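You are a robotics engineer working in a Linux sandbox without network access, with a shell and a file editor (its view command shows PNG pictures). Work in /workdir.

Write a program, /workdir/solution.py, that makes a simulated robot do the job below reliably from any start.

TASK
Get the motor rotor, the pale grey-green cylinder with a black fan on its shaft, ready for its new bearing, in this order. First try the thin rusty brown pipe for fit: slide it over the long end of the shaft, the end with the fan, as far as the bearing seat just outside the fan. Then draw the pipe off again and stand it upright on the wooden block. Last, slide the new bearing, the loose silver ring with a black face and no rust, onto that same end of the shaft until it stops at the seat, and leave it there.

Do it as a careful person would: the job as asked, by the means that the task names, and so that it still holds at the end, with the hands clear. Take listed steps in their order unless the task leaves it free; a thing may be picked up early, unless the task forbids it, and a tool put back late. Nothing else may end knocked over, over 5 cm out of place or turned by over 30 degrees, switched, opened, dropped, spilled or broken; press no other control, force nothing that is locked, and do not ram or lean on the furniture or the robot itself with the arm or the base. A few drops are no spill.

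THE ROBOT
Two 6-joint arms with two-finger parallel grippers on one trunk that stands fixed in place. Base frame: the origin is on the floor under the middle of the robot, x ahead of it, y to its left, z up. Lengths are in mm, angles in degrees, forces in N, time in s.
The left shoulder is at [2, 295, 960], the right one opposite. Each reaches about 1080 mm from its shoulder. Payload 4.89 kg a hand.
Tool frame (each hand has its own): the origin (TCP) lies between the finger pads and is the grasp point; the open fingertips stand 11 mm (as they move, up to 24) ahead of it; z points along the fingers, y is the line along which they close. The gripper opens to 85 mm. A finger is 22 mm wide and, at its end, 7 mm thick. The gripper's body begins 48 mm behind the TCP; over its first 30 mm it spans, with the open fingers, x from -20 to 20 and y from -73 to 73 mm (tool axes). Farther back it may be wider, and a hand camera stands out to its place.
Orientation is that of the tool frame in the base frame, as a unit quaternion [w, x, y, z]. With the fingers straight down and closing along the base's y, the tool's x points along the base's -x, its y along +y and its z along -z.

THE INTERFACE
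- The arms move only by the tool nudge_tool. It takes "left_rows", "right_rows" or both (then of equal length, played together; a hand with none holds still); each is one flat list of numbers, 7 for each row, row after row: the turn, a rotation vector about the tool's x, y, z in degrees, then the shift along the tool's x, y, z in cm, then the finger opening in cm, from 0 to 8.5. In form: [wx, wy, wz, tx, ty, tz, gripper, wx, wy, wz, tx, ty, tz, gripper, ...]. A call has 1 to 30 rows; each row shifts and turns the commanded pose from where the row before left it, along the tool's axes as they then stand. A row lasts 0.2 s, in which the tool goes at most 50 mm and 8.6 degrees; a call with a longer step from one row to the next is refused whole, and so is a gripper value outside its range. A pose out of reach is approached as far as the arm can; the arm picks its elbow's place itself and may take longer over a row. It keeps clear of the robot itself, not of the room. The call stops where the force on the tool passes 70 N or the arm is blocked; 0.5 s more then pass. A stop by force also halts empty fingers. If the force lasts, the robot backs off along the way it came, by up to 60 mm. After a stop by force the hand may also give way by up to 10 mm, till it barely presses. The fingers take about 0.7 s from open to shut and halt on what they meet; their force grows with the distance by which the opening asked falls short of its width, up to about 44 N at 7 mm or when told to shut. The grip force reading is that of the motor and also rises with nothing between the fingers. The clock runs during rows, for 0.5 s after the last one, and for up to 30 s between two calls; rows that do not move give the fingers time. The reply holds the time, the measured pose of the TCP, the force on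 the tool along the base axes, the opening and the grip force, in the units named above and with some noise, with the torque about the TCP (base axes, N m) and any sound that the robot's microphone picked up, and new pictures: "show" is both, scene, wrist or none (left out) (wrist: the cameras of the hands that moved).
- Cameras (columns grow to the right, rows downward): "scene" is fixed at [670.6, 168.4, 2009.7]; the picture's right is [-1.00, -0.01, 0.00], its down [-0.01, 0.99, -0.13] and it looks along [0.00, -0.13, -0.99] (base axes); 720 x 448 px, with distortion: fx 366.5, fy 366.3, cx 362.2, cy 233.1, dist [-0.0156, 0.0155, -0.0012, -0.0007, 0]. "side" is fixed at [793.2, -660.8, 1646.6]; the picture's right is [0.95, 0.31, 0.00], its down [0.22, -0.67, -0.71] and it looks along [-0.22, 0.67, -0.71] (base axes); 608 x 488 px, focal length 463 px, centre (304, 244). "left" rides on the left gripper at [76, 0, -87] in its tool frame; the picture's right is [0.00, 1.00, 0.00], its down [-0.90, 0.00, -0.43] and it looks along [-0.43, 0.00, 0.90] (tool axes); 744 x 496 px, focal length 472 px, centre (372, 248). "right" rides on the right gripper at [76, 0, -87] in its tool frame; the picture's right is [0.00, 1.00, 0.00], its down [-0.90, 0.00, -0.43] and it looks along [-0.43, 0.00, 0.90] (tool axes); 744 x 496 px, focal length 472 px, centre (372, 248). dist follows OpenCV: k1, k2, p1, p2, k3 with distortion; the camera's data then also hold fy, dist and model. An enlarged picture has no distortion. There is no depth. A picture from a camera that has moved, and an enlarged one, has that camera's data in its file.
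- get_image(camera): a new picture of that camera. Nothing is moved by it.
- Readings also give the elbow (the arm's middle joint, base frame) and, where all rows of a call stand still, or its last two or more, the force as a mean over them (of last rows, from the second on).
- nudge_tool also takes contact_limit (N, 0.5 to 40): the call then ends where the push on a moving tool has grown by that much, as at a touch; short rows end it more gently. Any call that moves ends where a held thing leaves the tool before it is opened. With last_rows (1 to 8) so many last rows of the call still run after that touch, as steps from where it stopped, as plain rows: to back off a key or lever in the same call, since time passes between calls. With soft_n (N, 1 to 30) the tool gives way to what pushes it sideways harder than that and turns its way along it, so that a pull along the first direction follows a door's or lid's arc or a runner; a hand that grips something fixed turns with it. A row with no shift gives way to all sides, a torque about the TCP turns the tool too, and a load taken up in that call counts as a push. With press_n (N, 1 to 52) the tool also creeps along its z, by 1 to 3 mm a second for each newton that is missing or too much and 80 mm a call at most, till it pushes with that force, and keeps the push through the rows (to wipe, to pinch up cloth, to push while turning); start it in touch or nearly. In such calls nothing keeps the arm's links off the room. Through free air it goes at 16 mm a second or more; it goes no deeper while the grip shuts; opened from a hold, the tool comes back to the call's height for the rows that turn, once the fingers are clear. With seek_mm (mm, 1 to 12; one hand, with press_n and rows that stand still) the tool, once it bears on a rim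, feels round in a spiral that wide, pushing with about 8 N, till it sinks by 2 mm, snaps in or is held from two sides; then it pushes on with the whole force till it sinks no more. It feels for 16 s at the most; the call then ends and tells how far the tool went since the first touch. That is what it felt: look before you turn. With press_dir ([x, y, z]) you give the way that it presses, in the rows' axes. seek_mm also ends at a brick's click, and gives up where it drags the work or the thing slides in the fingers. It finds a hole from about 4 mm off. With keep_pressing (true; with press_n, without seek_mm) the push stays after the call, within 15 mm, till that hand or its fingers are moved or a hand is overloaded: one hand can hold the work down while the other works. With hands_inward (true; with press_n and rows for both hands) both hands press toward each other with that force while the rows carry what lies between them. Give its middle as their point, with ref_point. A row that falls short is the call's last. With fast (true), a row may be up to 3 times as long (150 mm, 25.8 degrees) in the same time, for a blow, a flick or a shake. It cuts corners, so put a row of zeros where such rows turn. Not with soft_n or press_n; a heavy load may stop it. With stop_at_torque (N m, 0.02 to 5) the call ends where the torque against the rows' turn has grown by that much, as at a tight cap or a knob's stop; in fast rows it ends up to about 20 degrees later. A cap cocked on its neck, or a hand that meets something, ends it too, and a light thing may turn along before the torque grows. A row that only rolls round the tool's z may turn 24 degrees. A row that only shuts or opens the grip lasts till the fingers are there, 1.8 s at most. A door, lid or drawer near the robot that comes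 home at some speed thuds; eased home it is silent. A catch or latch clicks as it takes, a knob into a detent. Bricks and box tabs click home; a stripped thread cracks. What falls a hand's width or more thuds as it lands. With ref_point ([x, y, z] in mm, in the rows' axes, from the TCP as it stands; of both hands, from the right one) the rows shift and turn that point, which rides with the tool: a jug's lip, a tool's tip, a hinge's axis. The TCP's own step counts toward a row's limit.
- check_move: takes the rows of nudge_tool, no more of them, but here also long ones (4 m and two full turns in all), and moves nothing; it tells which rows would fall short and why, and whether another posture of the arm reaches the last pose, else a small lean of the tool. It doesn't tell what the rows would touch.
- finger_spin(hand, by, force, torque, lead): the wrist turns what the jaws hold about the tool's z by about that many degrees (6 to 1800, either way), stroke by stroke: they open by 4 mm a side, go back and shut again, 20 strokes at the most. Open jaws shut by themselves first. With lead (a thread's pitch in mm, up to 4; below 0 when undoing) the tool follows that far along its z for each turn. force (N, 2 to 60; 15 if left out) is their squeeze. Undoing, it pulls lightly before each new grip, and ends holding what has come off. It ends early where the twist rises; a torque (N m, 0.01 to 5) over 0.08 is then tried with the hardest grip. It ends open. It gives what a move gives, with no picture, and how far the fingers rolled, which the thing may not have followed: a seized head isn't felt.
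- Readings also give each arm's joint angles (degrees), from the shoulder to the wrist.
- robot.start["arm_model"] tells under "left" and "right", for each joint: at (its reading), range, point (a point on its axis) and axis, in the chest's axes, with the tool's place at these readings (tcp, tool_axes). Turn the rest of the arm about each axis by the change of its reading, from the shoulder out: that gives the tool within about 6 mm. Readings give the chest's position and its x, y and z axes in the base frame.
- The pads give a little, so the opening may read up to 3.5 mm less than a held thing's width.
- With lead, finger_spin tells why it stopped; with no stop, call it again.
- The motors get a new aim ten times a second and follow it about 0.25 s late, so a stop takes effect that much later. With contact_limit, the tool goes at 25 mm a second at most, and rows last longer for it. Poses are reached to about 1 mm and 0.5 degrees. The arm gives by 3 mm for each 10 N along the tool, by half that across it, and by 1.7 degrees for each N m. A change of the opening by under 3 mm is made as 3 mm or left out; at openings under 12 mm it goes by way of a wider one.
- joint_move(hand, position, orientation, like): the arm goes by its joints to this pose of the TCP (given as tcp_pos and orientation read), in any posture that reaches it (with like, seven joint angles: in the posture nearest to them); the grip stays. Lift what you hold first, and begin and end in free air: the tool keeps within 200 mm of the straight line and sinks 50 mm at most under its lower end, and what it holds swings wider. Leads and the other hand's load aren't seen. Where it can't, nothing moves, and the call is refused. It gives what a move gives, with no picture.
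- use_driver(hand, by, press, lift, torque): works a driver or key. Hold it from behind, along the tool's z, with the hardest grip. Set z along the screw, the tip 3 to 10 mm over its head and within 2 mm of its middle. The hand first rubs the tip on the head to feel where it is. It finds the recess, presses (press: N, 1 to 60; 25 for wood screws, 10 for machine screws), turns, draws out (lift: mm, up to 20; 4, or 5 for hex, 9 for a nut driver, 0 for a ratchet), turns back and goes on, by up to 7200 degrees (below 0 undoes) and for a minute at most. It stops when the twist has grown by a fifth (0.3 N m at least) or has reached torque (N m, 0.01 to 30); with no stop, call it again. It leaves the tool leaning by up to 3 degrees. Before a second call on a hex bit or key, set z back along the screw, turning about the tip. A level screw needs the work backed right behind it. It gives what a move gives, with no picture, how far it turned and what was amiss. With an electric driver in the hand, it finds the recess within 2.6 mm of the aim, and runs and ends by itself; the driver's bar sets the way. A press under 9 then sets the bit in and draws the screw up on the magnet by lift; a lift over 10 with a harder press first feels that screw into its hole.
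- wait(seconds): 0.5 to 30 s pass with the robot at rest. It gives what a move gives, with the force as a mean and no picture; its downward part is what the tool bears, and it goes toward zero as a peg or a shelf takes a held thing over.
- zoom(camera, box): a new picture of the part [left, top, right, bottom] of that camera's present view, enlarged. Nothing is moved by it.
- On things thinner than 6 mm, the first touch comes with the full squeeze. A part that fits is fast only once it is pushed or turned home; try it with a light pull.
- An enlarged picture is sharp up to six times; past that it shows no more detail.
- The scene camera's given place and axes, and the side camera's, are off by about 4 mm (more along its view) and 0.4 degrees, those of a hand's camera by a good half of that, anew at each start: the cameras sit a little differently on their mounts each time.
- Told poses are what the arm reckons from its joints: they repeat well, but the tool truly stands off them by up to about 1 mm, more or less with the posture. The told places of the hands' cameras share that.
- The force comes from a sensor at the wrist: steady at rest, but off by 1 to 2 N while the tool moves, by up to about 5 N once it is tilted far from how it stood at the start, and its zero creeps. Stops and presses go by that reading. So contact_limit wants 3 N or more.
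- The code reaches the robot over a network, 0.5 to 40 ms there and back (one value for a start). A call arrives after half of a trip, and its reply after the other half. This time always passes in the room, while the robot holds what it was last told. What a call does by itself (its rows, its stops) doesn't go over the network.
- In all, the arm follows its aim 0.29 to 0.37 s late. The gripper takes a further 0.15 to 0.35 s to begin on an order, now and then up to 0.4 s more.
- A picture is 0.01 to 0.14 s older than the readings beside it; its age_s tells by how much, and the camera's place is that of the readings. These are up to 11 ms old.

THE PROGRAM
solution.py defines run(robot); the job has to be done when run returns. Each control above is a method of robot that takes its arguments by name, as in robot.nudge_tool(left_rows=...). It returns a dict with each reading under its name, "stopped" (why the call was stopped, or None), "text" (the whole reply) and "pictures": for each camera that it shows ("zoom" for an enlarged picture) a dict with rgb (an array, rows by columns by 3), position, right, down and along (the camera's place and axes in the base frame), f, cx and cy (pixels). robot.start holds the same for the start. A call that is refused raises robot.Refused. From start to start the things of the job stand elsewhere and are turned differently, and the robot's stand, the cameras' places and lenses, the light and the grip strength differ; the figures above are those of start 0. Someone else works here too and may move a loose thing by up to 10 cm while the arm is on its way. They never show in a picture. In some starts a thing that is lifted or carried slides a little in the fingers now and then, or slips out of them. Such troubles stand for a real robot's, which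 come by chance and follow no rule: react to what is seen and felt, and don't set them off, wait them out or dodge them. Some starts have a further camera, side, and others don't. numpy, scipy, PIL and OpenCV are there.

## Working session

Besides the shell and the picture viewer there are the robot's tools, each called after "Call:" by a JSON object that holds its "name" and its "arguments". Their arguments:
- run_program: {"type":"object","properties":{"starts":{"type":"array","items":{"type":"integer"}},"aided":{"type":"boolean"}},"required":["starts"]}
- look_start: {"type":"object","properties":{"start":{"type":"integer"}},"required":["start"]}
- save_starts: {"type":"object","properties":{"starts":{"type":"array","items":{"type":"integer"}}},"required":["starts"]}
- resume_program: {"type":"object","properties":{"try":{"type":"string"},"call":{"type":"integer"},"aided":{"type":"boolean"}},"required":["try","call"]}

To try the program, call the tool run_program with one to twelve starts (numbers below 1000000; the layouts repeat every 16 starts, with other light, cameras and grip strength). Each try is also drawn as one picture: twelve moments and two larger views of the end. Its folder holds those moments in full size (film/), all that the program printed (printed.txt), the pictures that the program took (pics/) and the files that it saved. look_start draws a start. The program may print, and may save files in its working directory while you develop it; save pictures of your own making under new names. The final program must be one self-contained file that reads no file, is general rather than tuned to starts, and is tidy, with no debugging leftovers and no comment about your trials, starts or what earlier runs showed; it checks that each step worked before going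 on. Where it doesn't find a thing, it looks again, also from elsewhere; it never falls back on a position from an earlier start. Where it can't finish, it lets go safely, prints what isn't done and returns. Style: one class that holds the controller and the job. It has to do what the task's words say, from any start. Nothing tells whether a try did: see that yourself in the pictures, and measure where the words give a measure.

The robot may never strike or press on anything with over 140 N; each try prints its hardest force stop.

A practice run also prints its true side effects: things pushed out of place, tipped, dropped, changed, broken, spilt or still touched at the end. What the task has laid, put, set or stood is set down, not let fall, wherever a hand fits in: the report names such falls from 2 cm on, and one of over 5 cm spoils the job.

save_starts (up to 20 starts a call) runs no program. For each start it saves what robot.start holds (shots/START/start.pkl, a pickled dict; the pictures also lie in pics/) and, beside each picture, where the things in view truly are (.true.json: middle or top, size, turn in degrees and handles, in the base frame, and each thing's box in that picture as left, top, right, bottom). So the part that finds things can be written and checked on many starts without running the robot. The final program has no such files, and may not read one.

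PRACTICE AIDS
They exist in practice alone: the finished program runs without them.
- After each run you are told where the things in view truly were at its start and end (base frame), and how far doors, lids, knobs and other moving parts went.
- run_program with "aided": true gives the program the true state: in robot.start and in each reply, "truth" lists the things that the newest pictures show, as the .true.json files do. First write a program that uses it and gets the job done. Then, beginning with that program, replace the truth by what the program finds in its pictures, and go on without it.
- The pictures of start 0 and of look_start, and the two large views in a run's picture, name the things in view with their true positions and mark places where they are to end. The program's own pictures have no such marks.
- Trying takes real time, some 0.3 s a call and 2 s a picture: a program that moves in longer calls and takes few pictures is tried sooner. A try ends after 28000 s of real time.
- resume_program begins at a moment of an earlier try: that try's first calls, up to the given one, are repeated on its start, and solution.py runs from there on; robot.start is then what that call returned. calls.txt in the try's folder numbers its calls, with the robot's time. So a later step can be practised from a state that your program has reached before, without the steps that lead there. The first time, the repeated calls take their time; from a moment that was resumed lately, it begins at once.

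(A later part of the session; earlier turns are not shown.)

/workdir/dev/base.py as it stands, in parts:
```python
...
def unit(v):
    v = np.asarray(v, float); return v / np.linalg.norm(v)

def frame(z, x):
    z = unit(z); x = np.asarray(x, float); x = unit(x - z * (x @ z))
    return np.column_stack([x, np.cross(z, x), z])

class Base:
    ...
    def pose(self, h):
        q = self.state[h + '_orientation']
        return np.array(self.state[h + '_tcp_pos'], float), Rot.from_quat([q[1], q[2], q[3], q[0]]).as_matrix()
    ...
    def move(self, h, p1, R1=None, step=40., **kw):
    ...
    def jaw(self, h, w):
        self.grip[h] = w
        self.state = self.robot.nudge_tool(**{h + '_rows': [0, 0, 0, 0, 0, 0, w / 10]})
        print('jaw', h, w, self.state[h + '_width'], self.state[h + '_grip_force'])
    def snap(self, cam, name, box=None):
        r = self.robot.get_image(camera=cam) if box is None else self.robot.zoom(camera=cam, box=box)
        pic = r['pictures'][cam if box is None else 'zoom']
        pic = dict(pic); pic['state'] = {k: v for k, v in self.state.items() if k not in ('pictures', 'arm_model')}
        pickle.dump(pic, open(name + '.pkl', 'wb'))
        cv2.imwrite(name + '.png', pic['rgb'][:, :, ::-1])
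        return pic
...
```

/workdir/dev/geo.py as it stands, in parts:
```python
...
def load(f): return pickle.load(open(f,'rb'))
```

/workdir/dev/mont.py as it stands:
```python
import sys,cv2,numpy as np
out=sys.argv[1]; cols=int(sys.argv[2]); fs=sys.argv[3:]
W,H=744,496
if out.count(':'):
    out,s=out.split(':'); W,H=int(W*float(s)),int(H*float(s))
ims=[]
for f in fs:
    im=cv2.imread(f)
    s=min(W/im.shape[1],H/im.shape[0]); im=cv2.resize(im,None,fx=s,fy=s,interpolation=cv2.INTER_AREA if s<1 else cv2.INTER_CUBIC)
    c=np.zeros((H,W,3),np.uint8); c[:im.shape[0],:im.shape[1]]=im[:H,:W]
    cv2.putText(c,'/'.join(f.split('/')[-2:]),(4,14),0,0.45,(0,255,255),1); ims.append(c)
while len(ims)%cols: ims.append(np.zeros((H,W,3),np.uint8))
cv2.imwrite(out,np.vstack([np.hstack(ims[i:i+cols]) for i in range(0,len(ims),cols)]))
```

View /tmp/m.png

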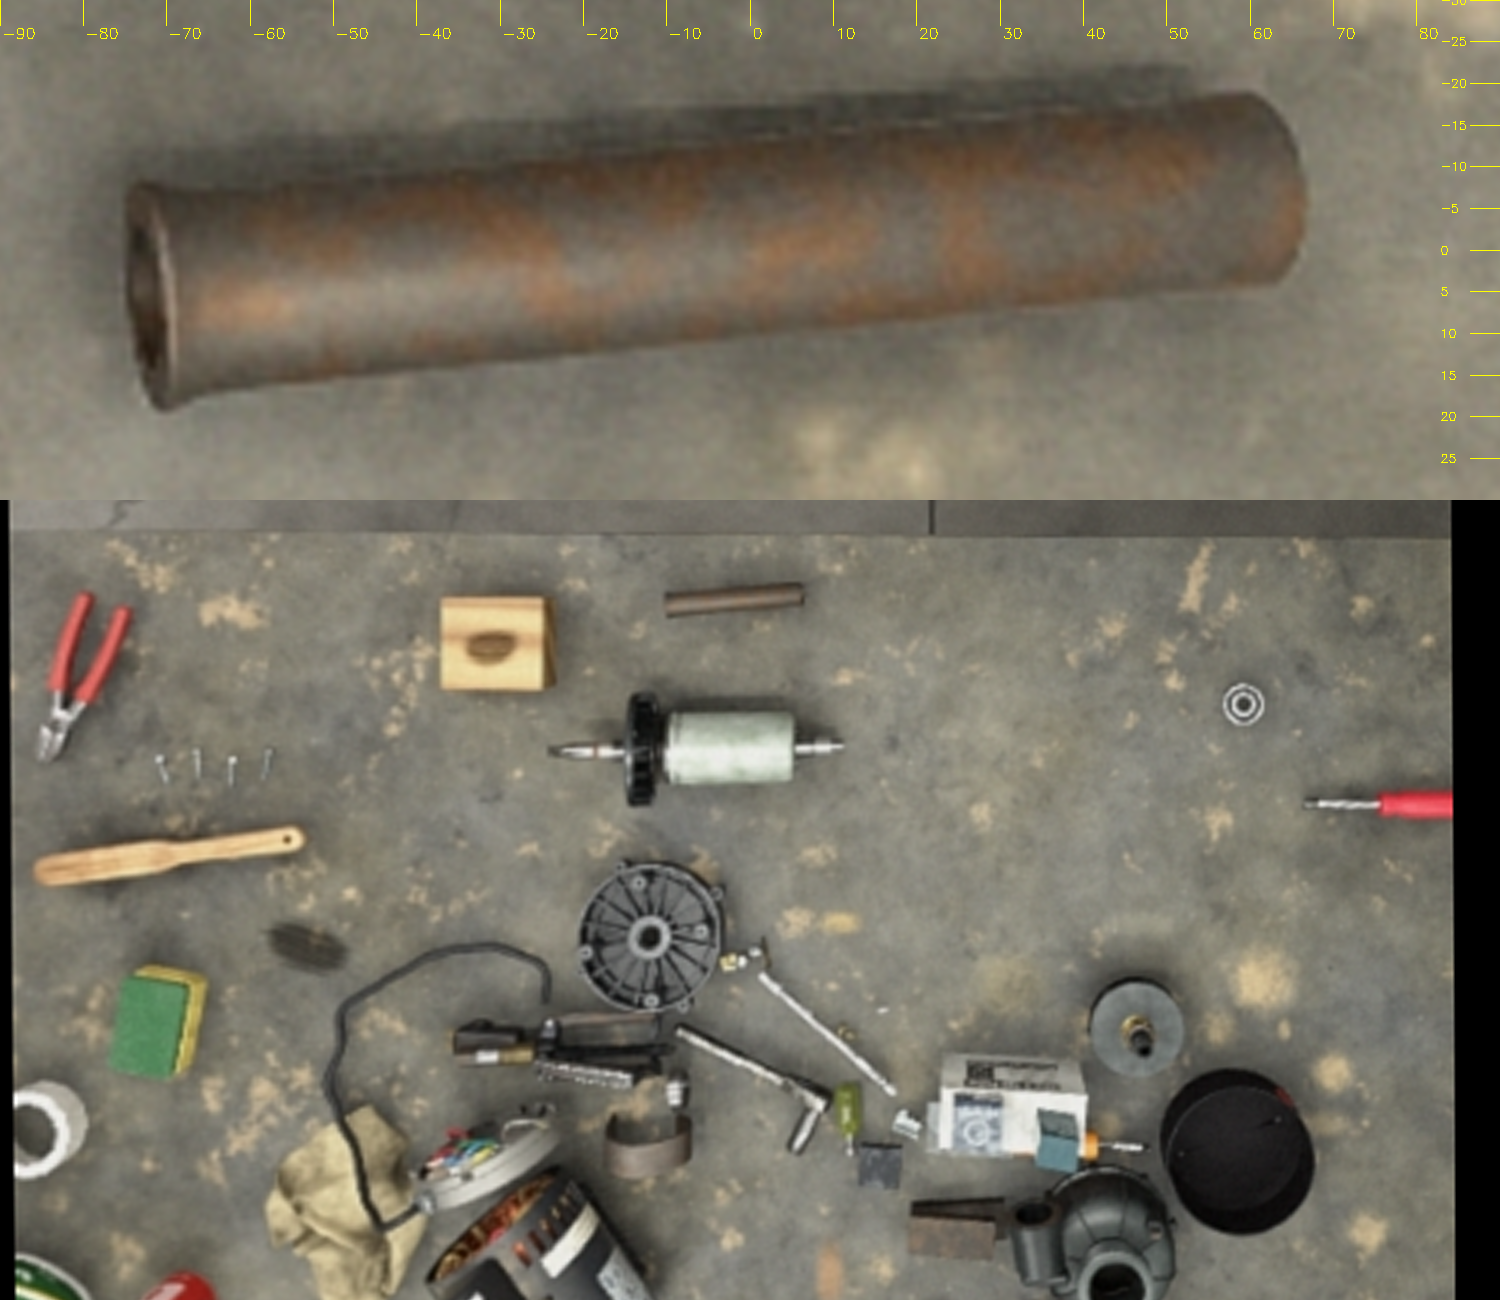

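```bash
cd /workdir; cat >> dev/base.py <<'EOF'

class Arm:
    def __init__(self, start, h):
        m = start['arm_model'][h]
        k = [i for i, a in enumerate(m['axis']) if np.linalg.norm(a) > 0.5]
        self.k = k
        self.at = np.radians(m['at'])[k]; self.range = np.radians(m['range'])[k]
        self.point = np.array(m['point'])[k] + start['chest position']; self.axis = np.array([unit(a) for a in np.array(m['axis'])[k]])
        self.tcp = np.array(m['tcp']) + start['chest position']; self.R0 = Rot.from_matrix(np.array(m['tool_axes']).T).as_matrix()
    def fk(self, q):
        R, t = np.eye(3), np.zeros(3); A, P = [], []
        for a, p, d in zip(self.axis, self.point, q - self.at):
            A.append(R @ a); P.append(R @ p + t)
            Q = cv2.Rodrigues(a * d)[0]
            t = t + R @ (p - Q @ p); R = R @ Q
        p = R @ self.tcp + t; A = np.array(A)
        return p, R @ self.R0, np.vstack([np.cross(A, p - np.array(P)).T / 300, A.T])
    def ik(self, p, R, q):
        q = q.copy()
        for _ in range(80):
            p0, R0, J = self.fk(q)
            e = np.r_[(p - p0) / 300, Rot.from_matrix(R @ R0.T).as_rotvec()]
            if np.linalg.norm(e) < 1e-4:
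                q[5] = (q[5] + np.pi) % (2 * np.pi) - np.pi
                return q
            d = J.T @ np.linalg.solve(J @ J.T + 1e-3 * np.eye(6), e)
            q += d * min(1, 0.3 / np.abs(d).max())
            q[2] = max(q[2], 0.05)
        return None
EOF
cat > /tmp/t.py <<'EOF'
import sys; sys.path.insert(0,'/workdir/dev')
from base import *
s=pickle.load(open('/workdir/shots/0/start.pkl','rb'))
A={h:Arm(s,h) for h in ('left','right')}
def show(n,h,p,R):
    q=A[h].ik(np.array(p,float),R,A[h].at); print(n,h,p,None if q is None else np.degrees(q).round(0))
up=np.array([0,0,1.])
def grasp(front,th,side):
    # front: direction of the part's axis; side: where the wrist leans to
    th=np.radians(th); front=unit(front); side=unit(side-front*(side@front))
    z=front*np.cos(th)-side*np.sin(th); x=-front*np.sin(th)-side*np.cos(th)
    return frame(z,x)
t=np.radians(9.4); a=np.array([0,np.cos(t),-np.sin(t)])
for X in (790,890,990):
  for Y in (-235,-135):
    show('pipe pick','right',[X-144,Y+118,880],grasp([0,1,0],60,up))
    show('pipe ins','right',[X,Y-130,950],grasp(a,60,up))
    show('pipe ins hi','right',[X,Y-130,1050],grasp(a,60,up))
    show('pipe ins hi lean','right',[X,Y-130,1050],grasp(a,60,up+[-.4,0,0]))
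    show('bear ins','right',[X,Y-70,940],grasp(a,38,up))
    show('bear ins hi','right',[X,Y-70,1040],grasp(a,38,up))
    show('stand','right',[X-100,Y-115,975],grasp(-up,60,np.array([-1,1,0.])))
    show('hold','left',[X,Y+130,900],grasp([0,-1,0],50,up+[-.5,0,0]))
EOF
python3 /tmp/t.py
```

```text
pipe pick right [646, -117, 880] [  5.  28. 102. 132.  60. -85.]
pipe ins right [790, -365, 950] [ -13.   35.   73.  103.   70. -104.]
pipe ins hi right [790, -365, 1050] [ -13.   32.   62.   90.   70. -104.]
pipe ins hi lean right [790, -365, 1050] [ -15.   23.   84.  121.   64. -109.]
bear ins right [790, -305, 940] [ -14.   38.   75.  100.   49. -109.]
bear ins hi right [790, -305, 1040] [ -14.   34.   67.   88.   49. -109.]
stand right [690, -350, 975] [  10.   28.  114.  187.  135. -145.]
hold left [790, -105, 900] [ 19.  51.  73. 163.  60. -70.]
pipe pick right [646, -17, 880] [ 14.  33.  96. 136.  61. -74.]
pipe ins right [790, -265, 950] [ -5.  36.  73. 107.  69. -95.]
pipe ins hi right [790, -265, 1050] [ -5.  33.  62.  93.  69. -95.]
pipe ins hi lean right [790, -265, 1050] [  -6.   24.   84.  126.   67. -100.]
bear ins right [790, -205, 940] [ -7.  38.  76. 109.  48. -99.]
bear ins hi right [790, -205, 1040] [ -7.  34.  68.  96.  48. -99.]
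stand right [690, -250, 975] [  20.   31.  107.  174.  142. -133.]
hold left [790, -5, 900] [ 12.  45.  84. 164.  56. -77.]
pipe pick right [746, -117, 880] [  4.  38.  83. 124.  60. -85.]
pipe ins right [890, -365, 950] [ -11.   51.   45.   92.   70. -102.]
pipe ins hi right [890, -365, 1050] [ -11.   52.   30.   77.   70. -102.]
pipe ins hi lean right [890, -365, 1050] [ -13.   37.   62.  115.   65. -107.]
bear ins right [890, -305, 940] [ -13.   53.   49.   90.   49. -107.]
bear ins hi right [890, -305, 1040] [ -13.   51.   37.   77.   49. -107.]
stand right [790, -350, 975] [   8.   37.   97.  180.  134. -146.]
hold left [890, -105, 900] [ 17.  63.  49. 149.  59. -72.]
pipe pick right [746, -17, 880] [ 12.  43.  77. 126.  61. -76.]
pipe ins right [890, -265, 950] [ -4.  52.  45.  95.  69. -95.]
pipe ins hi right [890, -265, 1050] [ -4.  52.  30.  80.  69. -95.]
pipe ins hi lean right [890, -265, 1050] [ -5.  38.  62. 118.  67. -99.]
bear ins right [890, -205, 940] [ -6.  53.  50.  98.  48. -98.]
bear ins hi right [890, -205, 1040] [ -6.  51.  39.  85.  48. -98.]
stand right [790, -250, 975] [  17.   40.   90.  169.  140. -137.]
hold left [890, -5, 900] [ 10.  56.  62. 151.  55. -79.]
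pipe pick right [846, -117, 880] [  3.  51.  60. 113.  60. -86.]
pipe ins right [990, -365, 950] None
pipe ins hi right [990, -365, 1050] None
pipe ins hi lean right [990, -365, 1050] [ -11.   57.   27.  100.   65. -105.]
bear ins right [990, -305, 940] None
bear ins hi right [990, -305, 1040] None
stand right [890, -350, 975] [   7.   48.   77.  172.  133. -147.]
hold left [990, -105, 900] None
pipe pick right [846, -17, 880] [ 10.  56.  52. 114.  61. -78.]
pipe ins right [990, -265, 950] None
pipe ins hi right [990, -265, 1050] None
pipe ins hi lean right [990, -265, 1050] [ -5.  58.  26. 103.  67. -98.]
bear ins right [990, -205, 940] None
bear ins hi right [990, -205, 1040] None
stand right [890, -250, 975] [  15.   51.   70.  162.  138. -139.]
hold left [990, -5, 900] [  9.  74.  26. 132.  54. -80.]
```

```bash
cd /workdir; cat >> dev/base.py <<'EOF'

UP = np.array([0, 0, 1.])
def grasp(front, th, side):
    th = np.radians(th); front = unit(front); side = np.asarray(side, float); side = unit(side - front * (side @ front))
    return frame(front * np.cos(th) - side * np.sin(th), -front * np.sin(th) - side * np.cos(th))

def swing(b, h, p1, R1):
    arm = Arm(b.robot.start, h); p0, R0 = b.pose(h)
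    q0 = np.radians(b.state[h + '_joint angles'])[arm.k]; q1 = arm.ik(np.array(p1, float), R1, arm.at)
    print('swing', h, np.degrees(q1).round())
    n = int(max(np.linalg.norm(p1 - p0) / 35, np.degrees(np.abs(q1 - q0)).sum() / 7)) + 1
    rows = []; p, R = p0, R0
    for i in range(1, n + 1):
        pn = p0 + (p1 - p0) * i / n; Rn = R1 if i == n else arm.fk(q0 + (q1 - q0) * i / n)[1]
        rows.append([*np.degrees(Rot.from_matrix(R.T @ Rn).as_rotvec()), *(R.T @ (pn - p) / 10), b.grip[h] / 10]); p, R = pn, Rn
    for i in range(0, n, 30):
        b.state = b.robot.nudge_tool(**{h + '_rows': [float(v) for r in rows[i:i + 30] for v in r]})
    b.move(h, p1, R1)

def truth(b, *names):
    r = b.robot.get_image(camera='side')
    for t in r['truth']:
        if any(n in t['name'] for n in names): print('   TRUE', {k: v for k, v in t.items() if k in ('name', 'centre', 'top', 'yaw', 'tilt', 'foot_top_z')})

def sidezoom(b, name, P, half=60):
    pic = b.robot.start['pictures']['side']; d = np.array(P) - pic['position']
    u = pic['cx'] + pic['f'] * (d @ pic['right']) / (d @ pic['along']); v = pic['cy'] + pic['f'] * (d @ pic['down']) / (d @ pic['along'])
    H, W = pic['rgb'].shape[:2]; hv = half * H / W
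    u = min(max(u, half), W - half); v = min(max(v, hv), H - hv)
    b.snap('side', name, [int(u - half), int(v - hv), int(u + half), int(v + hv)])
EOF
cat dev/base.py > solution.py; cat >> solution.py <<'EOF'

def run(robot):
    b = Base(robot)
    h = 'right'
    t = np.radians(9.4); a = np.array([0, np.cos(t), -np.sin(t)]); seat = np.array([840, -185, 922.])
    f = np.array([-np.sin(np.radians(5)), np.cos(np.radians(5)), 0]); c = np.array([696, -67, 872.5])
    R = grasp(f, 60, UP); p = c + UP * 17 - f * 8
    b.grip[h] = 60
    swing(b, h, p + UP * 100, R); b.snap(h, 'p0')
    b.move(h, p + UP * 40, R); b.snap(h, 'p1')
    b.move(h, p, R, contact_limit=6); b.snap(h, 'p2'); sidezoom(b, 'p2s', p + [0, -40, 60], 110)
    b.jaw(h, 0); p, R = b.pose(h)
    ch, fh = R.T @ (c - p), R.T @ f
    b.move(h, p + UP * 110, R); b.snap(h, 'p3'); print(robot.wait(seconds=1)['text'])
    R = grasp(a, 60, UP)
    def at(s): return seat - a * (s + 67.5) - R @ ch
    b.move(h, at(75) + UP * 70, R); b.snap(h, 'p4')
    b.move(h, at(75) + UP * 40 + [50, 0, 0], R); b.snap(h, 'p5')
    b.move(h, at(75), R);  b.move(h, at(60), R); b.snap(h, 'p6'); truth(b, 'pipe', 'seat', 'rotor'); sidezoom(b, 'p6s', seat, 110)
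    for s in (40, 25, 10, 0, -8, -14, -20):
        b.move(h, at(s), R, step=4, contact_limit=5)
        if b.state['stopped']: break
    print(b.state['text']); b.snap(h, 'p7'); truth(b, 'pipe', 'seat', 'rotor')
    b.move(h, at(70), R, step=6, contact_limit=8); truth(b, 'pipe', 'seat', 'rotor')
    b.move(h, at(90) + UP * 80, R)
    R = grasp(-UP, 60, [-1, 1, 0]); p = np.array([730, -300, 898 + 67.5]) - R @ ch
    swing(b, h, p + UP * 50, R); b.snap(h, 'p8')
    b.move(h, p + UP * 8, R)
    b.move(h, p - UP * 5, R, step=2, contact_limit=4); truth(b, 'pipe', 'block'); b.snap(h, 'p9')
    b.jaw(h, 30); b.jaw(h, 60)
    p, R = b.pose(h); b.move(h, p - R[:, 2] * 70, R); b.snap(h, 'p10'); truth(b, 'pipe', 'block')
    b.move(h, p - R[:, 2] * 70 + UP * 80, R)
    swing(b, h, np.array([600, -150, 1100.]), frame(-UP, [-1, 0, 0]))
    h = 'left'; R = frame(-UP, [-1, 0, 0]); b.grip[h] = 60
    c = np.array([799, 443, 860.])
    swing(b, h, c + UP * 100, R); b.move(h, c + UP * 30, R); b.move(h, c + UP * 12, R, step=2, contact_limit=4)
    p, R = b.pose(h); print('touch', p); b.move(h, c + UP * 25.5, R); b.jaw(h, 0); b.snap(h, 'q0')
    b.move(h, c + UP * 60, R); c = np.array([760, 120, 860.]); b.move(h, c + UP * 60, R); b.move(h, c + UP * 30, R)
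    b.move(h, c + UP * 20, R, step=1, contact_limit=4); b.jaw(h, 60); b.move(h, c + UP * 150, R); b.move(h, [600, 400, 1100], R); truth(b, 'bearing')
    h = 'right'; R = grasp(-UP, 38, [-.5, -1, 0]); corner = np.array([-11, 0, 23.]); p = c + UP * 1.5 - R @ corner
    swing(b, h, p + UP * 100, R); b.snap(h, 'r0'); b.move(h, p + UP * 20, R); b.move(h, p - UP * 12, R, step=1, contact_limit=4)
    print('touch', b.pose(h)[0] - p); b.move(h, p + UP * 5, R); b.move(h, p, R); b.snap(h, 'r1'); b.jaw(h, 0); b.snap(h, 'r2'); sidezoom(b, 'r2s', p + [0, -40, 60], 80)
    p, R = b.pose(h); ch = R.T @ (c + UP * 6 - p)
    b.move(h, p + UP * 180, R); b.snap(h, 'r3'); truth(b, 'bearing')
    R = grasp(a, 38, UP)
    def at(s): return seat - a * (s + 6) - R @ ch
    swing(b, h, at(70) + UP * 150 + [20, 0, 0], R); b.snap(h, 'r4')
    b.move(h, at(70) + UP * 70, R); b.snap(h, 'r5')
    b.move(h, at(70) + UP * 40 + [50, 0, 0], R); b.snap(h, 'r6')
    b.move(h, at(70), R); b.move(h, at(56), R); b.snap(h, 'r7'); b.snap(h, 'r7z', [252, 300, 492, 460]); truth(b, 'bearing', 'seat', 'rotor'); sidezoom(b, 'r7s', seat + [0, -100, 50], 130)
    for s in (40, 25, 10, 0, -8, -14):
        b.move(h, at(s), R, step=3, contact_limit=5)
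        if b.state['stopped']: break
    print(b.state['text']); b.snap(h, 'r8'); truth(b, 'bearing', 'seat', 'rotor')
    b.jaw(h, 55); p, R = b.pose(h); b.move(h, p - R[:, 2] * 80, R); b.snap(h, 'r9'); truth(b, 'bearing', 'seat', 'rotor')
    b.move(h, p - R[:, 2] * 80 + UP * 100, R); robot.wait(seconds=5); b.snap(h, 'r10')
EOF
```

```text
(no output)
```

Call:
{"name": "run_program", "arguments": {"starts": [0], "aided": true}}

```text
start 0: the program ran to its end; ended at 138 s after 104 calls; force stops 0; side effects: none; picture: runs/003_start0/film.png
truly, at the start (base frame, mm): steel drift pipe middle [696.0, -67.0, 873.0], turned 0.0 degrees; front bearing seat top [840.0, -185.0, 922.0], turned -90.0 degrees; hardwood block top [740.0, -300.0, 898.0], turned -90.0 degrees; new bearing middle [799.0, 443.0, 866.0], turned -59.0 degrees
truly, at the end (base frame, mm): steel drift pipe middle [731.0, -301.0, 965.0], turned -36.0 degrees; front bearing seat top [840.0, -185.0, 922.0], turned -90.0 degrees; hardwood block top [740.0, -300.0, 898.0], turned -90.0 degrees; new bearing middle [840.0, -224.0, 926.0], turned 173.0 degrees; new bearing inner race middle [840.0, -224.0, 926.0], turned to 0.1 degrees (shut 0.0, open 360.0); hardwood block middle [740.0, -300.0, 879.0], turned -90.0 degrees; motor rotor middle [840.0, -94.0, 907.0], turned -90.0 degrees; pump seal plate middle [1028.0, -145.0, 894.0], turned -105.0 degrees; upper puller jaw middle [1143.0, -192.0, 936.0], turned to 21.0 degrees (shut -6.0, open 28.0); puller screw middle [1143.0, -292.0, 897.0], turned to -0.0 degrees (shut -14400.0, open 480.0); bearing puller middle [1143.0, -246.0, 903.0], turned -90.0 degrees; front puller jaw middle [1117.0, -194.0, 873.0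], turned to -0.3 degrees (shut -6.0, open 28.0); pressure switch middle [1136.0, -316.0, 873.0], turned -92.0 degrees; motor cord middle [1153.0, -384.0, 896.0]; puller spindle middle [1143.0, -180.0, 886.0], slid to 0.0 (shut -60.0, open 2.0); earth lug middle [1062.0, -73.0, 866.0], turned -75.0 degrees
truly, parts that move: front puller jaw turns from -6 (shut) to 28 (open) degrees: -0.3 at the start, -0.3 to -0.3 on the way, -0.3 at the end; puller screw turns from -14400 (shut) to 480 (open) degrees: -0 at the start, -0 to -0 on the way, -0 at the end; upper puller jaw turns from -6 (shut) to 28 (open) degrees: 21 at the start, 21 to 21 on the way, 21 at the end; puller spindle slides from -60 (shut) to 2 (open) mm: 0 at the start, 0 to 0 on the way, 0 at the end; rear puller jaw turns from -6 (shut) to 28 (open) degrees: -0 at the start, -0 to -0 on the way, -0 at the end; new bearing inner race turns from 0 (shut) to 360 (open) degrees: 0 at the start, 0 to 0.1 on the way, 0.1 at the end; shaft seal box lid turns from 0 (shut) to 150 (open) degrees: -0 at the start, -0 to -0 on the way, -0 at the end; repair kit box lid turns from 0 (shut) to 150 (open) degrees: -0 at the start, -0 to -0 on the way, -0 at the end
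-0.5] q [-8.9, 44.9, 0.0, 64.9, 101.7, 48.1, -102.0] stopped in row 6 (right hand): the force on the tool changed by as much as was asked; the commanded pose now lies on the row's line, as far along as the tool got
clock: 129.0
left_tcp_pos: [599.9, 399.9, 1100.7]
left_orientation: [0.002, 0.0, 1.0, 0.001]
left_force: [1.1, 0.1, 0.2]
left_torque: [-0.01, 0.16, -0.01]
left_width: 60.1
left_grip_force: 0.2
left_joint angles: [-12.2, 4.4, 0.0, 91.6, 96.2, 90.0, -12.2]
left_elbow: [94.0, 419.9, 1384.1]
right_tcp_pos: [839.3, -243.2, 936.4]
right_orientation: [-0.256, 0.659, -0.659, -0.256]
right_force: [0.9, -0.8, -0.5]
right_torque: [-0.02, 0.01, 0.1]
right_width: 39.6
right_grip_force: 43.3
right_joint angles: [-8.9, 44.9, 0.0, 64.9, 101.7, 48.1, -102.0]
right_elbow: [356.9, -459.9, 1261.0]
right joints allow a turn about the tool's z of: [270.0, -70.0]
chest position: [-0.1, 0.0, 960.0]
chest axes: [[1.0, 0.0, 0.0], [0.0, 1.0, 0.0], [0.0, 0.0, 1.0]]
stopped in row 6 (right hand): the force on the tool changed by as much as was asked; the commanded pose now lies on the row's line, as far along as the tool got
   TRUE {'name': 'front bearing seat', 'top': [840.0, -185.0, 922.0], 'yaw': -90.0}
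   TRUE {'name': 'new bearing', 'centre': [840.0, -224.0, 927.0], 'yaw': 171.0, 'tilt': 79, 'foot_top_z': [898.0, 956.0]}
   TRUE {'name': 'new bearing inner race', 'centre': [840.0, -224.0, 927.0]}
   TRUE {'name': 'motor rotor', 'centre': [840.0, -94.0, 907.0], 'yaw': -90.0, 'tilt': 81, 'foot_top_z': [830.0, 984.0]}
   TRUE {'name': 'bearing puller', 'centre': [1143.0, -246.0, 903.0], 'yaw': -90.0, 'tilt': 5, 'foot_top_z': [867.0, 939.0]}
jaw right 55 54.9 0.1
move right [ 839.3 -297.2  995.4] err [-0.2  -0.79 -0.02] [ 0.13 -0.08  0.12] F [0.4, 0.5, -0.6] q [-12.9, 42.4, 0.0, 59.4, 90.3, 48.8, -107.2] None
   TRUE {'name': 'front bearing seat', 'top': [840.0, -185.0, 922.0], 'yaw': -90.0}
   TRUE {'name': 'new bearing', 'centre': [840.0, -224.0, 926.0], 'yaw': 173.0, 'tilt': 81, 'foot_top_z': [897.0, 954.0]}
   TRUE {'name': 'new bearing inner race', 'centre': [840.0, -224.0, 926.0]}
   TRUE {'name': 'motor rotor', 'centre': [840.0, -94.0, 907.0], 'yaw': -90.0, 'tilt': 81, 'foot_top_z': [830.0, 984.0]}
   TRUE {'name': 'bearing puller', 'centre': [1143.0, -246.0, 903.0], 'yaw': -90.0, 'tilt': 5, 'foot_top_z': [867.0, 939.0]}
move right [ 839.3 -297.2 1095.4] err [ 0.2   0.01 -0.22] [0.1  0.1  0.05] F [0.3, 0.7, -0.9] q [-12.9, 41.0, 0.0, 47.2, 76.8, 48.9, -107.1] None
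```

```bash
cd /workdir/runs/003_start0; grep -E "^(move|jaw|touch|swing|   TRUE)" printed.txt | grep -v -E "puller|inner race" | sed -E 's/q \[[^]]*\]//; s/stopped in row ([0-9]+).*/STOP \1/; s/ +/ /g' | cut -c1-150 | head -90;  python3 ../../dev/mont.py /tmp/m.png:0.7 3 p1.png p2s.png p3.png p4.png p5.png p6.png p6s.png p7.png p9.png
```

```text
swing right [ 8. 29. 82. 112. 60. -87.]
move right [696.7 -75. 989.5] err [-0.3 -0.03 0.3 ] [0. 0.14 0.05] F [0.4, -0.3, -0.3] None
move right [696.7 -75. 929.5] err [ 0.4 0.67 -0.6 ] [-0.01 -0.53 -0.12] F [0.8, 0.1, -0.4] None
move right [696.7 -75. 889.5] err [-0.1 -0.33 0.2 ] [ 0.04 0.06 -0.13] F [0.7, -0.4, 0.1] None
jaw right 0 24.1 44.0
move right [696.6 -75.3 999.6] err [0. 0. 0.5] [0. 0. 0.] F [0.6, 0.3, -2.7] None
move right [ 839.9 -331. 1033.5] err [0.1 0.22 0.5 ] [ 0.07 -0.02 -0.09] F [0.1, 0.3, -2.6] None
move right [ 889.9 -331. 1003.5] err [-0.1 0.52 -0.1 ] [-0.11 0.16 -0.14] F [-0.2, -0.2, -2.2] None
move right [ 839.9 -331. 963.5] err [-0.2 -0.38 -0.2 ] [0.06 0.08 0.32] F [0.0, 0.4, -1.9] None
move right [ 839.9 -316.2 961. ] err [0.8 0.22 0.25] [-0.03 0.08 -0.16] F [-0.2, 0.0, -1.9] None
 TRUE {'name': 'steel drift pipe', 'centre': [841.0, -311.0, 943.0], 'yaw': -47.0, 'tilt': 80, 'foot_top_z': [916.0, 971.0]}
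 TRUE {'name': 'front bearing seat', 'top': [840.0, -185.0, 922.0], 'yaw': -90.0}
 TRUE {'name': 'motor rotor', 'centre': [840.0, -95.0, 907.0], 'yaw': -90.0, 'tilt': 81, 'foot_top_z': [830.0, 984.0]}
move right [ 839.9 -296.5 957.8] err [-0.1 -0.21 -0.58] [-0.03 0.08 -0.16] F [0.6, 0.5, -2.5] None
move right [ 839.9 -281.7 955.3] err [-0.2 -0.01 -0.33] [ 0.04 -0.42 0.24] F [0.2, -0.1, -2.7] None
move right [ 839.9 -266.9 952.9] err [-0.1 -0.2 0.42] [-0.2 0.06 -0.21] F [0.2, -0.7, -2.2] None
move right [ 839.9 -257. 951.2] err [ 0.1 -0.77 0.75] [0.06 0.24 0.32] F [0.3, -2.8, -1.9] None
move right [ 839.9 -249.1 949.9] err [ 0.2 -8.56 1.86] [-0.05 -0. 0.17] F [0.2, -1.7, -1.5] STOP 3
 TRUE {'name': 'steel drift pipe', 'centre': [841.0, -253.0, 934.0], 'yaw': -48.0, 'tilt': 80, 'foot_top_z': [906.0, 962.0]}
 TRUE {'name': 'front bearing seat', 'top': [840.0, -185.0, 922.0], 'yaw': -90.0}
 TRUE {'name': 'motor rotor', 'centre': [840.0, -94.0, 907.0], 'yaw': -90.0, 'tilt': 81, 'foot_top_z': [830.0, 984.0]}
move right [ 839.9 -326.1 962.7] err [-0. 0.39 0.52] [ 0.21 0.16 -0.2 ] F [0.0, 0.5, -3.0] None
 TRUE {'name': 'steel drift pipe', 'centre': [840.0, -321.0, 945.0], 'yaw': -47.0, 'tilt': 80, 'foot_top_z': [917.0, 973.0]}
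 TRUE {'name': 'front bearing seat', 'top': [840.0, -185.0, 922.0], 'yaw': -90.0}
 TRUE {'name': 'motor rotor', 'centre': [840.0, -94.0, 907.0], 'yaw': -90.0, 'tilt': 81, 'foot_top_z': [830.0, 984.0]}
move right [ 839.9 -345.8 1045.9] err [-0.1 -0.58 -0.85] [-0.16 0.08 0.03] F [0.6, 0.1, -2.5] None
swing right [ 15. 27. 104. 172. 139. -139.]
move right [ 717.8 -288. 1023.8] err [0.05 0.48 0.56] [ 0.38 0.43 -0.02] F [-1.2, -0.3, -2.0] None
move right [ 717.8 -288. 981.8] err [-0.65 -0.02 0.46] [-0.22 -0.03 -0.05] F [-1.1, 0.0, -1.5] None
move right [ 717.8 -288. 968.8] err [ 0.15 -0.32 5.26] [-0.27 -0.05 0.04] F [-1.0, 0.2, 1.0] STOP 7
 TRUE {'name': 'steel drift pipe', 'centre': [730.0, -300.0, 966.0], 'yaw': -36.0, 'tilt': 1, 'foot_top_z': [898.0, 1033.0]}
 TRUE {'name': 'hardwood block', 'top': [740.0, -300.0, 898.0], 'yaw': -90.0}
 TRUE {'name': 'hardwood block', 'centre': [740.0, -300.0, 879.0], 'yaw': -90.0, 'tilt': 0, 'foot_top_z': [860.0, 898.0]}
jaw right 30 30.4 0.0
jaw right 60 60.5 0.0
move right [ 675.2 -245.7 1009.6] err [ 0.33 -0.08 -0.79] [-0.02 0.05 0.04] F [-1.0, 0.0, -0.4] None
 TRUE {'name': 'steel drift pipe', 'centre': [731.0, -301.0, 965.0], 'yaw': -36.0, 'tilt': 0, 'foot_top_z': [898.0, 1033.0]}
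 TRUE {'name': 'hardwood block', 'top': [740.0, -300.0, 898.0], 'yaw': -90.0}
 TRUE {'name': 'hardwood block', 'centre': [740.0, -300.0, 879.0], 'yaw': -90.0, 'tilt': 0, 'foot_top_z': [860.0, 898.0]}
move right [ 675.2 -245.7 1089.6] err [0.43 1.02 0.61] [-0.18 -0.08 0.02] F [-1.3, 0.2, 0.1] None
swing right [14. 13. 81. 95. 90. 14.]
move right [ 600. -150. 1100.] err [-0.3 -0.3 -0.8] [0.23 0.11 0.11] F [0.3, 0.3, -0.2] None
swing left [-12. 36. 69. 105. 90. -12.]
move left [799. 443. 960.] err [-0.7 -0.3 -0.1] [ 0. -0.11 0. ] F [0.2, -0.6, -0.5] None
move left [799. 443. 890.] err [0. 0. 0.6] [0. 0. 0.] F [0.6, 0.0, -0.3] None
move left [799. 443. 872.] err [-0.3 0.3 7. ] [0. 0. 0.] F [-0.1, -0.2, 1.4] STOP 8
touch [798.7 443.3 879. ]
move left [799. 443. 885.5] err [-0.1 0.3 0.2] [ 0. -0.11 0. ] F [0.3, -0.1, -0.4] None
jaw left 0 40.0 43.2
move left [799. 443. 920.] err [ 0. 0.1 -0.6] [0. 0.23 0. ] F [0.1, -0.3, -0.9] None
move left [760. 120. 920.] err [ 0.5 -0.5 0.9] [ 0.23 -0.34 0. ] F [0.1, -0.3, -0.1] None
move left [760. 120. 890.] err [-0.2 0.4 0.3] [-0.23 0.23 0. ] F [0.4, -0.6, -0.9] None
move left [760. 120. 880.] err [0.4 0.7 5.8] [-0.23 0.23 0. ] F [1.1, -0.4, 0.5] STOP 7
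jaw left 60 60.1 0.1
move left [ 760. 120. 1010.] err [-0.5 -0.2 -0.7] [ 0.34 0. -0.11] F [0.9, -0.6, -0.3] None
move left [ 600. 400. 1100.] err [-0.4 0.4 0.5] [ 0.11 -0.34 0. ] F [0.5, -0.3, -0.5] None
 TRUE {'name': 'front bearing seat', 'top': [840.0, -185.0, 922.0], 'yaw': -90.0}
 TRUE {'name': 'new bearing', 'centre': [760.0, 120.0, 866.0], 'yaw': -59.0, 'tilt': 0, 'foot_top_z': [860.0, 872.0]}
swing right [ 22. 42. 70. 143. 66. 145.]
move right [757.5 115.1 986.4] err [ 0.06 0.61 -0.7 ] [ 0.1 -0.29 -0.28] F [-0.2, -0.4, -0.1] None
move right [757.5 115.1 906.4] err [-0.24 0.41 1. ] [-0.07 0.27 0.07] F [0.3, 0.1, -0.4] None
move right [757.5 115.1 874.4] err [0.36 0.61 7.3 ] [-0.01 0.18 0.09] F [0.3, 0.1, 0.6] STOP 29
touch [ 0.35613984 0.61227968 -4.69652356]
move right [757.5 115.1 891.4] err [-0.94 -0.39 -0.7 ] [-0.16 -0.23 -0. ] F [0.4, -0.5, -0.6] None
move right [757.5 115.1 886.4] err [1.16 0.51 0.4 ] [-0.12 0.09 0.11] F [0.7, -0.1, 0.1] None
jaw right 0 40.0 43.6
move right [ 758.5 115.5 1067. ] err [0.2 0.3 0.1] [-0.03 -0.15 -0.01] F [0.6, 0.2, -1.9] None
 TRUE {'name': 'front bearing seat', 'top': [840.0, -185.0, 922.0], 'yaw': -90.0}
 TRUE {'name': 'new bearing', 'centre': [761.0, 120.0, 1046.0], 'yaw': -60.0, 'tilt': 0, 'foot_top_z': [1040.0, 1052.0]}
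 TRUE {'name': 'bearing box lid', 'centre': [1179.0, 177.0, 957.0]}
 TRUE {'name': 'bearing box', 'centre': [1181.0, 177.0, 949.0], 'yaw': -92.0, 'tilt': 0, 'foot_top_z': [941.0, 956.0]}
swing right [ -11. 45. 41. 76. 48. -105.]
move right [ 859.4 -280. 1092.4] err [-0.16 0.36 0.09] [-0.05 -0.11 0.1 ] F [0.2, 0.0, -1.2] None
move right [ 839.4 -280. 1012.4] err [-0.06 -0.04 0.49] [ 0.1 -0.11 0.05] F [0.3, 0.5, -0.8] None
move right [ 889.4 -280. 982.4] err [ 0.64 0.36 -0.31] [ 0.08 0.07 -0.03] F [0.4, -0.4, -1.2] None
move right [ 839.4 -280. 942.4] err [ 0.24 -0.74 0.39] [ 0.08 0.07 -0.03] F [0.5, 0.2, -1.3] None
move right [ 839.4 -266.1 940.1] err [-0.06 0.45 -0.22] [0. 0.14 0. ] F [0.4, -0.2, -1.2] None
 TRUE {'name': 'front bearing seat', 'top': [840.0, -185.0, 922.0], 'yaw': -90.0}
 TRUE {'name': 'new bearing', 'centre': [840.0, -246.0, 931.0], 'yaw': 171.0, 'tilt': 79, 'foot_top_z': [902.0, 959.0]}
 TRUE {'name': 'motor rotor', 'centre': [840.0, -94.0, 907.0], 'yaw': -90.0, 'tilt': 81, 'foot_top_z': [830.0, 984.0]}
move right [ 839.4 -250.4 937.5] err [ 0.04 -0.84 -0.41] [0. 0.14 0. ] F [0.4, 0.7, -1.0] None
move right [ 839.4 -235.6 935.1] err [-0.06 -7.64 1.34] [0. 0.14 0. ] F [0.9, -0.8, -0.5] STOP 6
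 TRUE {'name': 'front bearing seat', 'top': [840.0, -185.0, 922.0], 'yaw': -90.0}
 TRUE {'name': 'new bearing', 'centre': [840.0, -224.0, 927.0], 'yaw': 171.0, 'tilt': 79, 'foot_top_z': [898.0, 956.0]}
 TRUE {'name': 'motor rotor', 'centre': [840.0, -94.0, 907.0], 'yaw': -90.0, 'tilt': 81, 'foot_top_z': [830.0, 984.0]}
jaw right 55 54.9 0.1
move right [ 839.3 -297.2 995.4] err [-0.2 -0.79 -0.02] [ 0.13 -0.08 0.12] F [0.4, 0.5, -0.6] None
 TRUE {'name': 'front bearing seat', 'top': [840.0, -185.0, 922.0], 'yaw': -90.0}
 TRUE {'name': 'new bearing', 'centre': [840.0, -224.0, 926.0], 'yaw': 173.0, 'tilt': 81, 'foot_top_z': [897.0, 954.0]}
 TRUE {'name': 'motor rotor', 'centre': [840.0, -94.0, 907.0], 'yaw': -90.0, 'tilt': 81, 'foot_top_z': [830.0, 984.0]}
```

View /tmp/m.png

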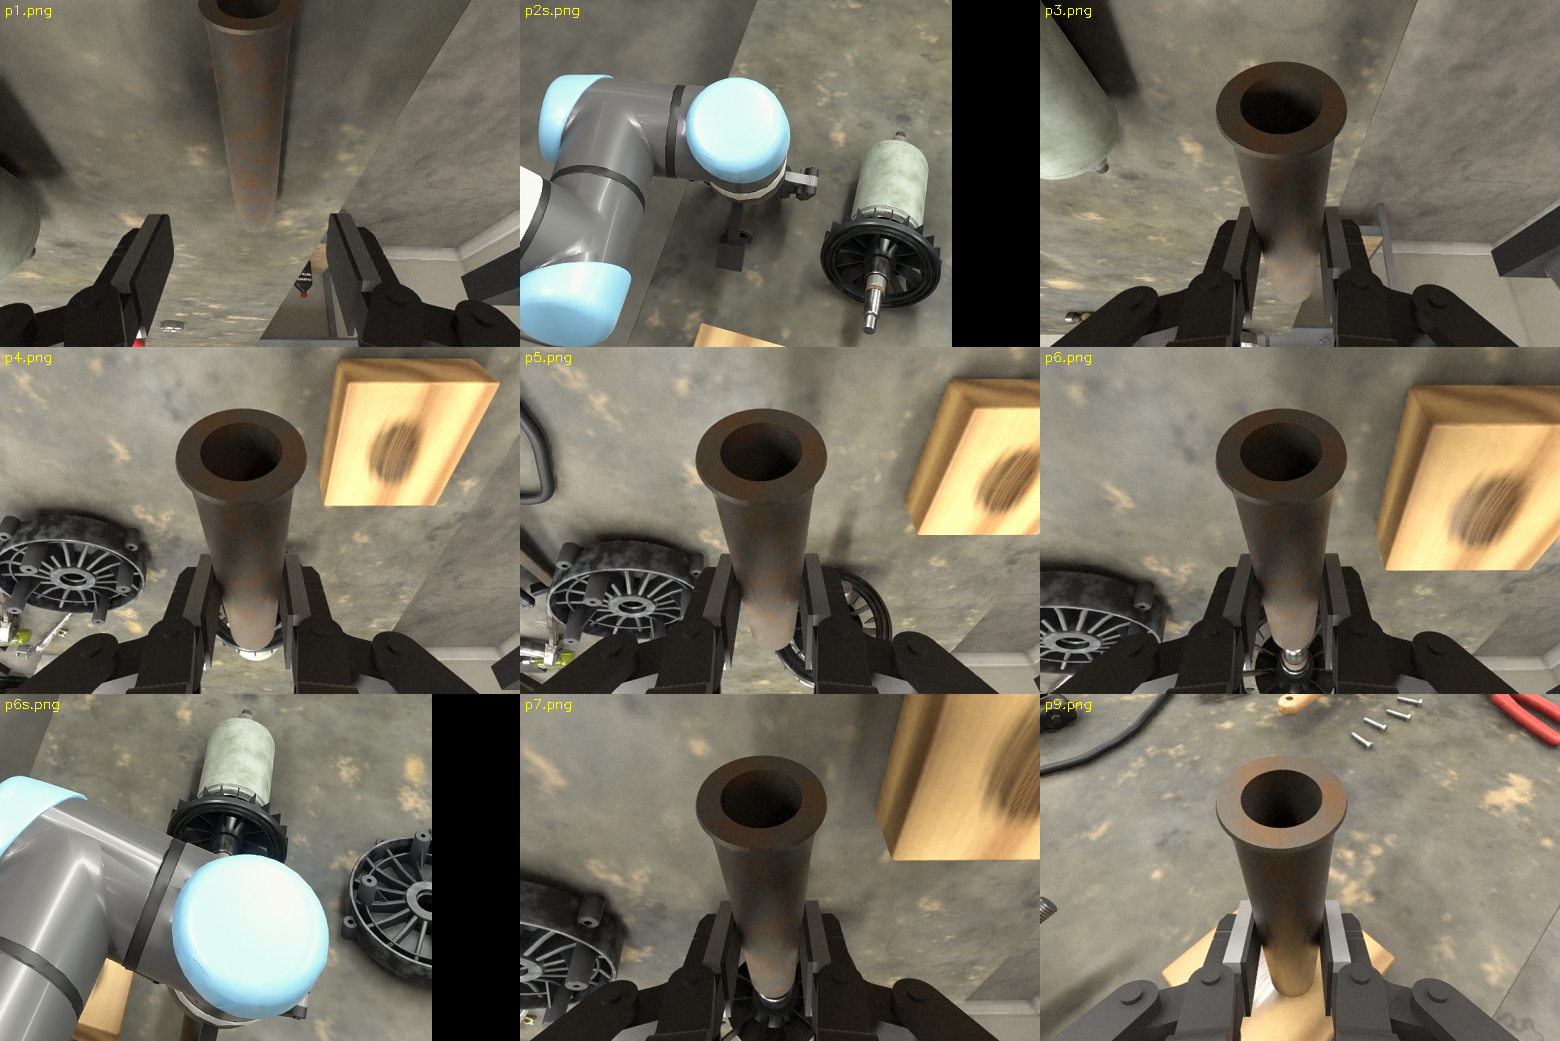

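```bash
cd /workdir/runs/003_start0; python3 ../../dev/mont.py /tmp/m.png:0.7 3 r0.png r2.png r2s.png r4.png r5.png r7.png r7z.png r7s.png r9.png
```

```text
(no output)
```

View /tmp/m.png

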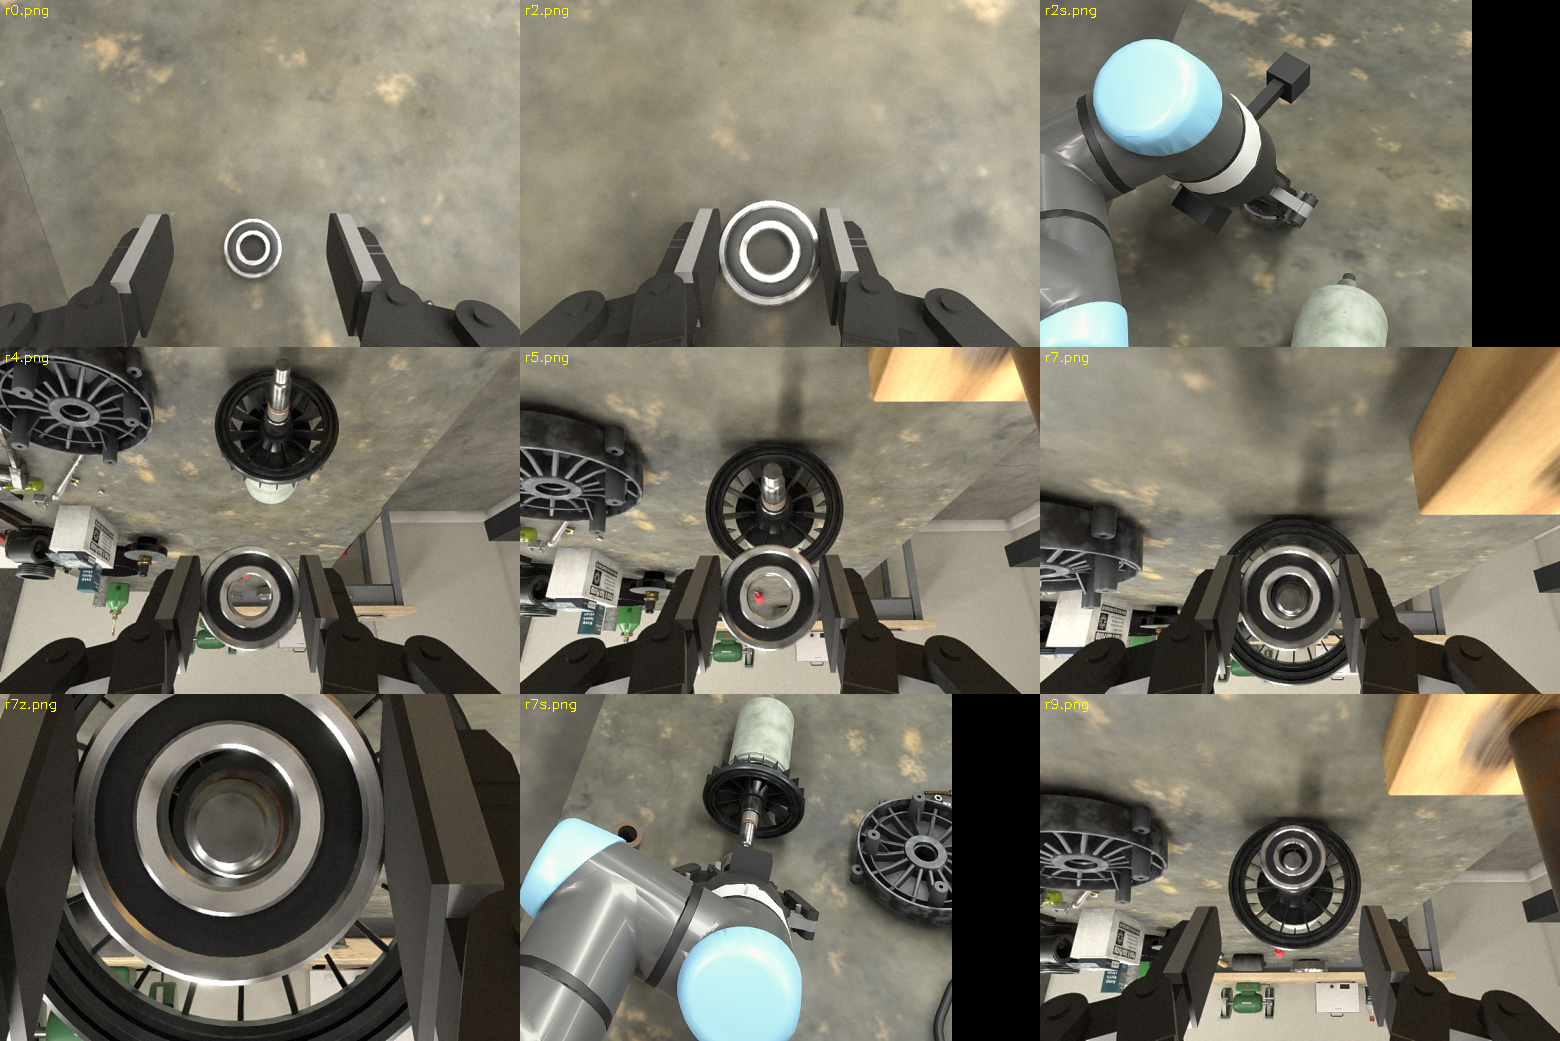

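```bash
cd /workdir; tail -22 runs/003_start0/calls.txt | tr '\n' ';'
cat dev/base.py > solution.py; cat >> solution.py <<'EOF'

def run(robot):
    b = Base(robot); h = 'right'; b.grip[h] = 0
    def rd(tag=''):
        s = b.state; print(tag, s['clock'], s[h + '_tcp_pos'], s[h + '_orientation'], s[h + '_force'], s[h + '_torque'], (s['stopped'] or '')[:30])
    def go(d, n=1, hold=0, **kw):
        p, R = b.pose(h)
        b.state = robot.nudge_tool(right_rows=[0, 0, 0, *(float(v) for v in R.T @ np.array(d) / 10 / n), 0] * n + [0.] * 7 * hold, **kw); rd(str(np.round(d, 2)))
    rd()
    for i in range(2): b.state = robot.wait(seconds=1); rd('wait')
    for i in range(3): go([0, 0, 0])
    for d in [0.2] * 5 + [-0.2] * 5: go([0, 0, d])
    for d in [0.5] * 3 + [-0.5] * 3: go([d, 0, 0])
    for d in [20, -20, 20, -20, 40, -40]:
        go([0, 0, d], 2); b.state = robot.wait(seconds=1); rd('wait')
    for d in [20, -20, 20, -20]: go([0, 0, d], 10, 3)
    for d in [-20, 20, -20, 20]: go([0, d, 0], 10, contact_limit=5)
EOF
```

```text
83 121.1 s get_image;84 122.3 s nudge_tool;85 122.3 s get_image;86 123.4 s nudge_tool;87 123.4 s get_image;88 124.5 s nudge_tool;89 125.3 s nudge_tool;90 125.4 s get_image;91 125.4 s zoom;92 125.4 s get_image;93 125.5 s zoom;94 127.3 s nudge_tool;95 129.0 s nudge_tool;96 129.0 s get_image;97 129.0 s get_image;98 130.3 s nudge_tool;99 131.5 s nudge_tool;100 131.5 s get_image;101 131.6 s get_image;102 132.8 s nudge_tool;103 138.3 s wait;104 138.3 s get_image;
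```

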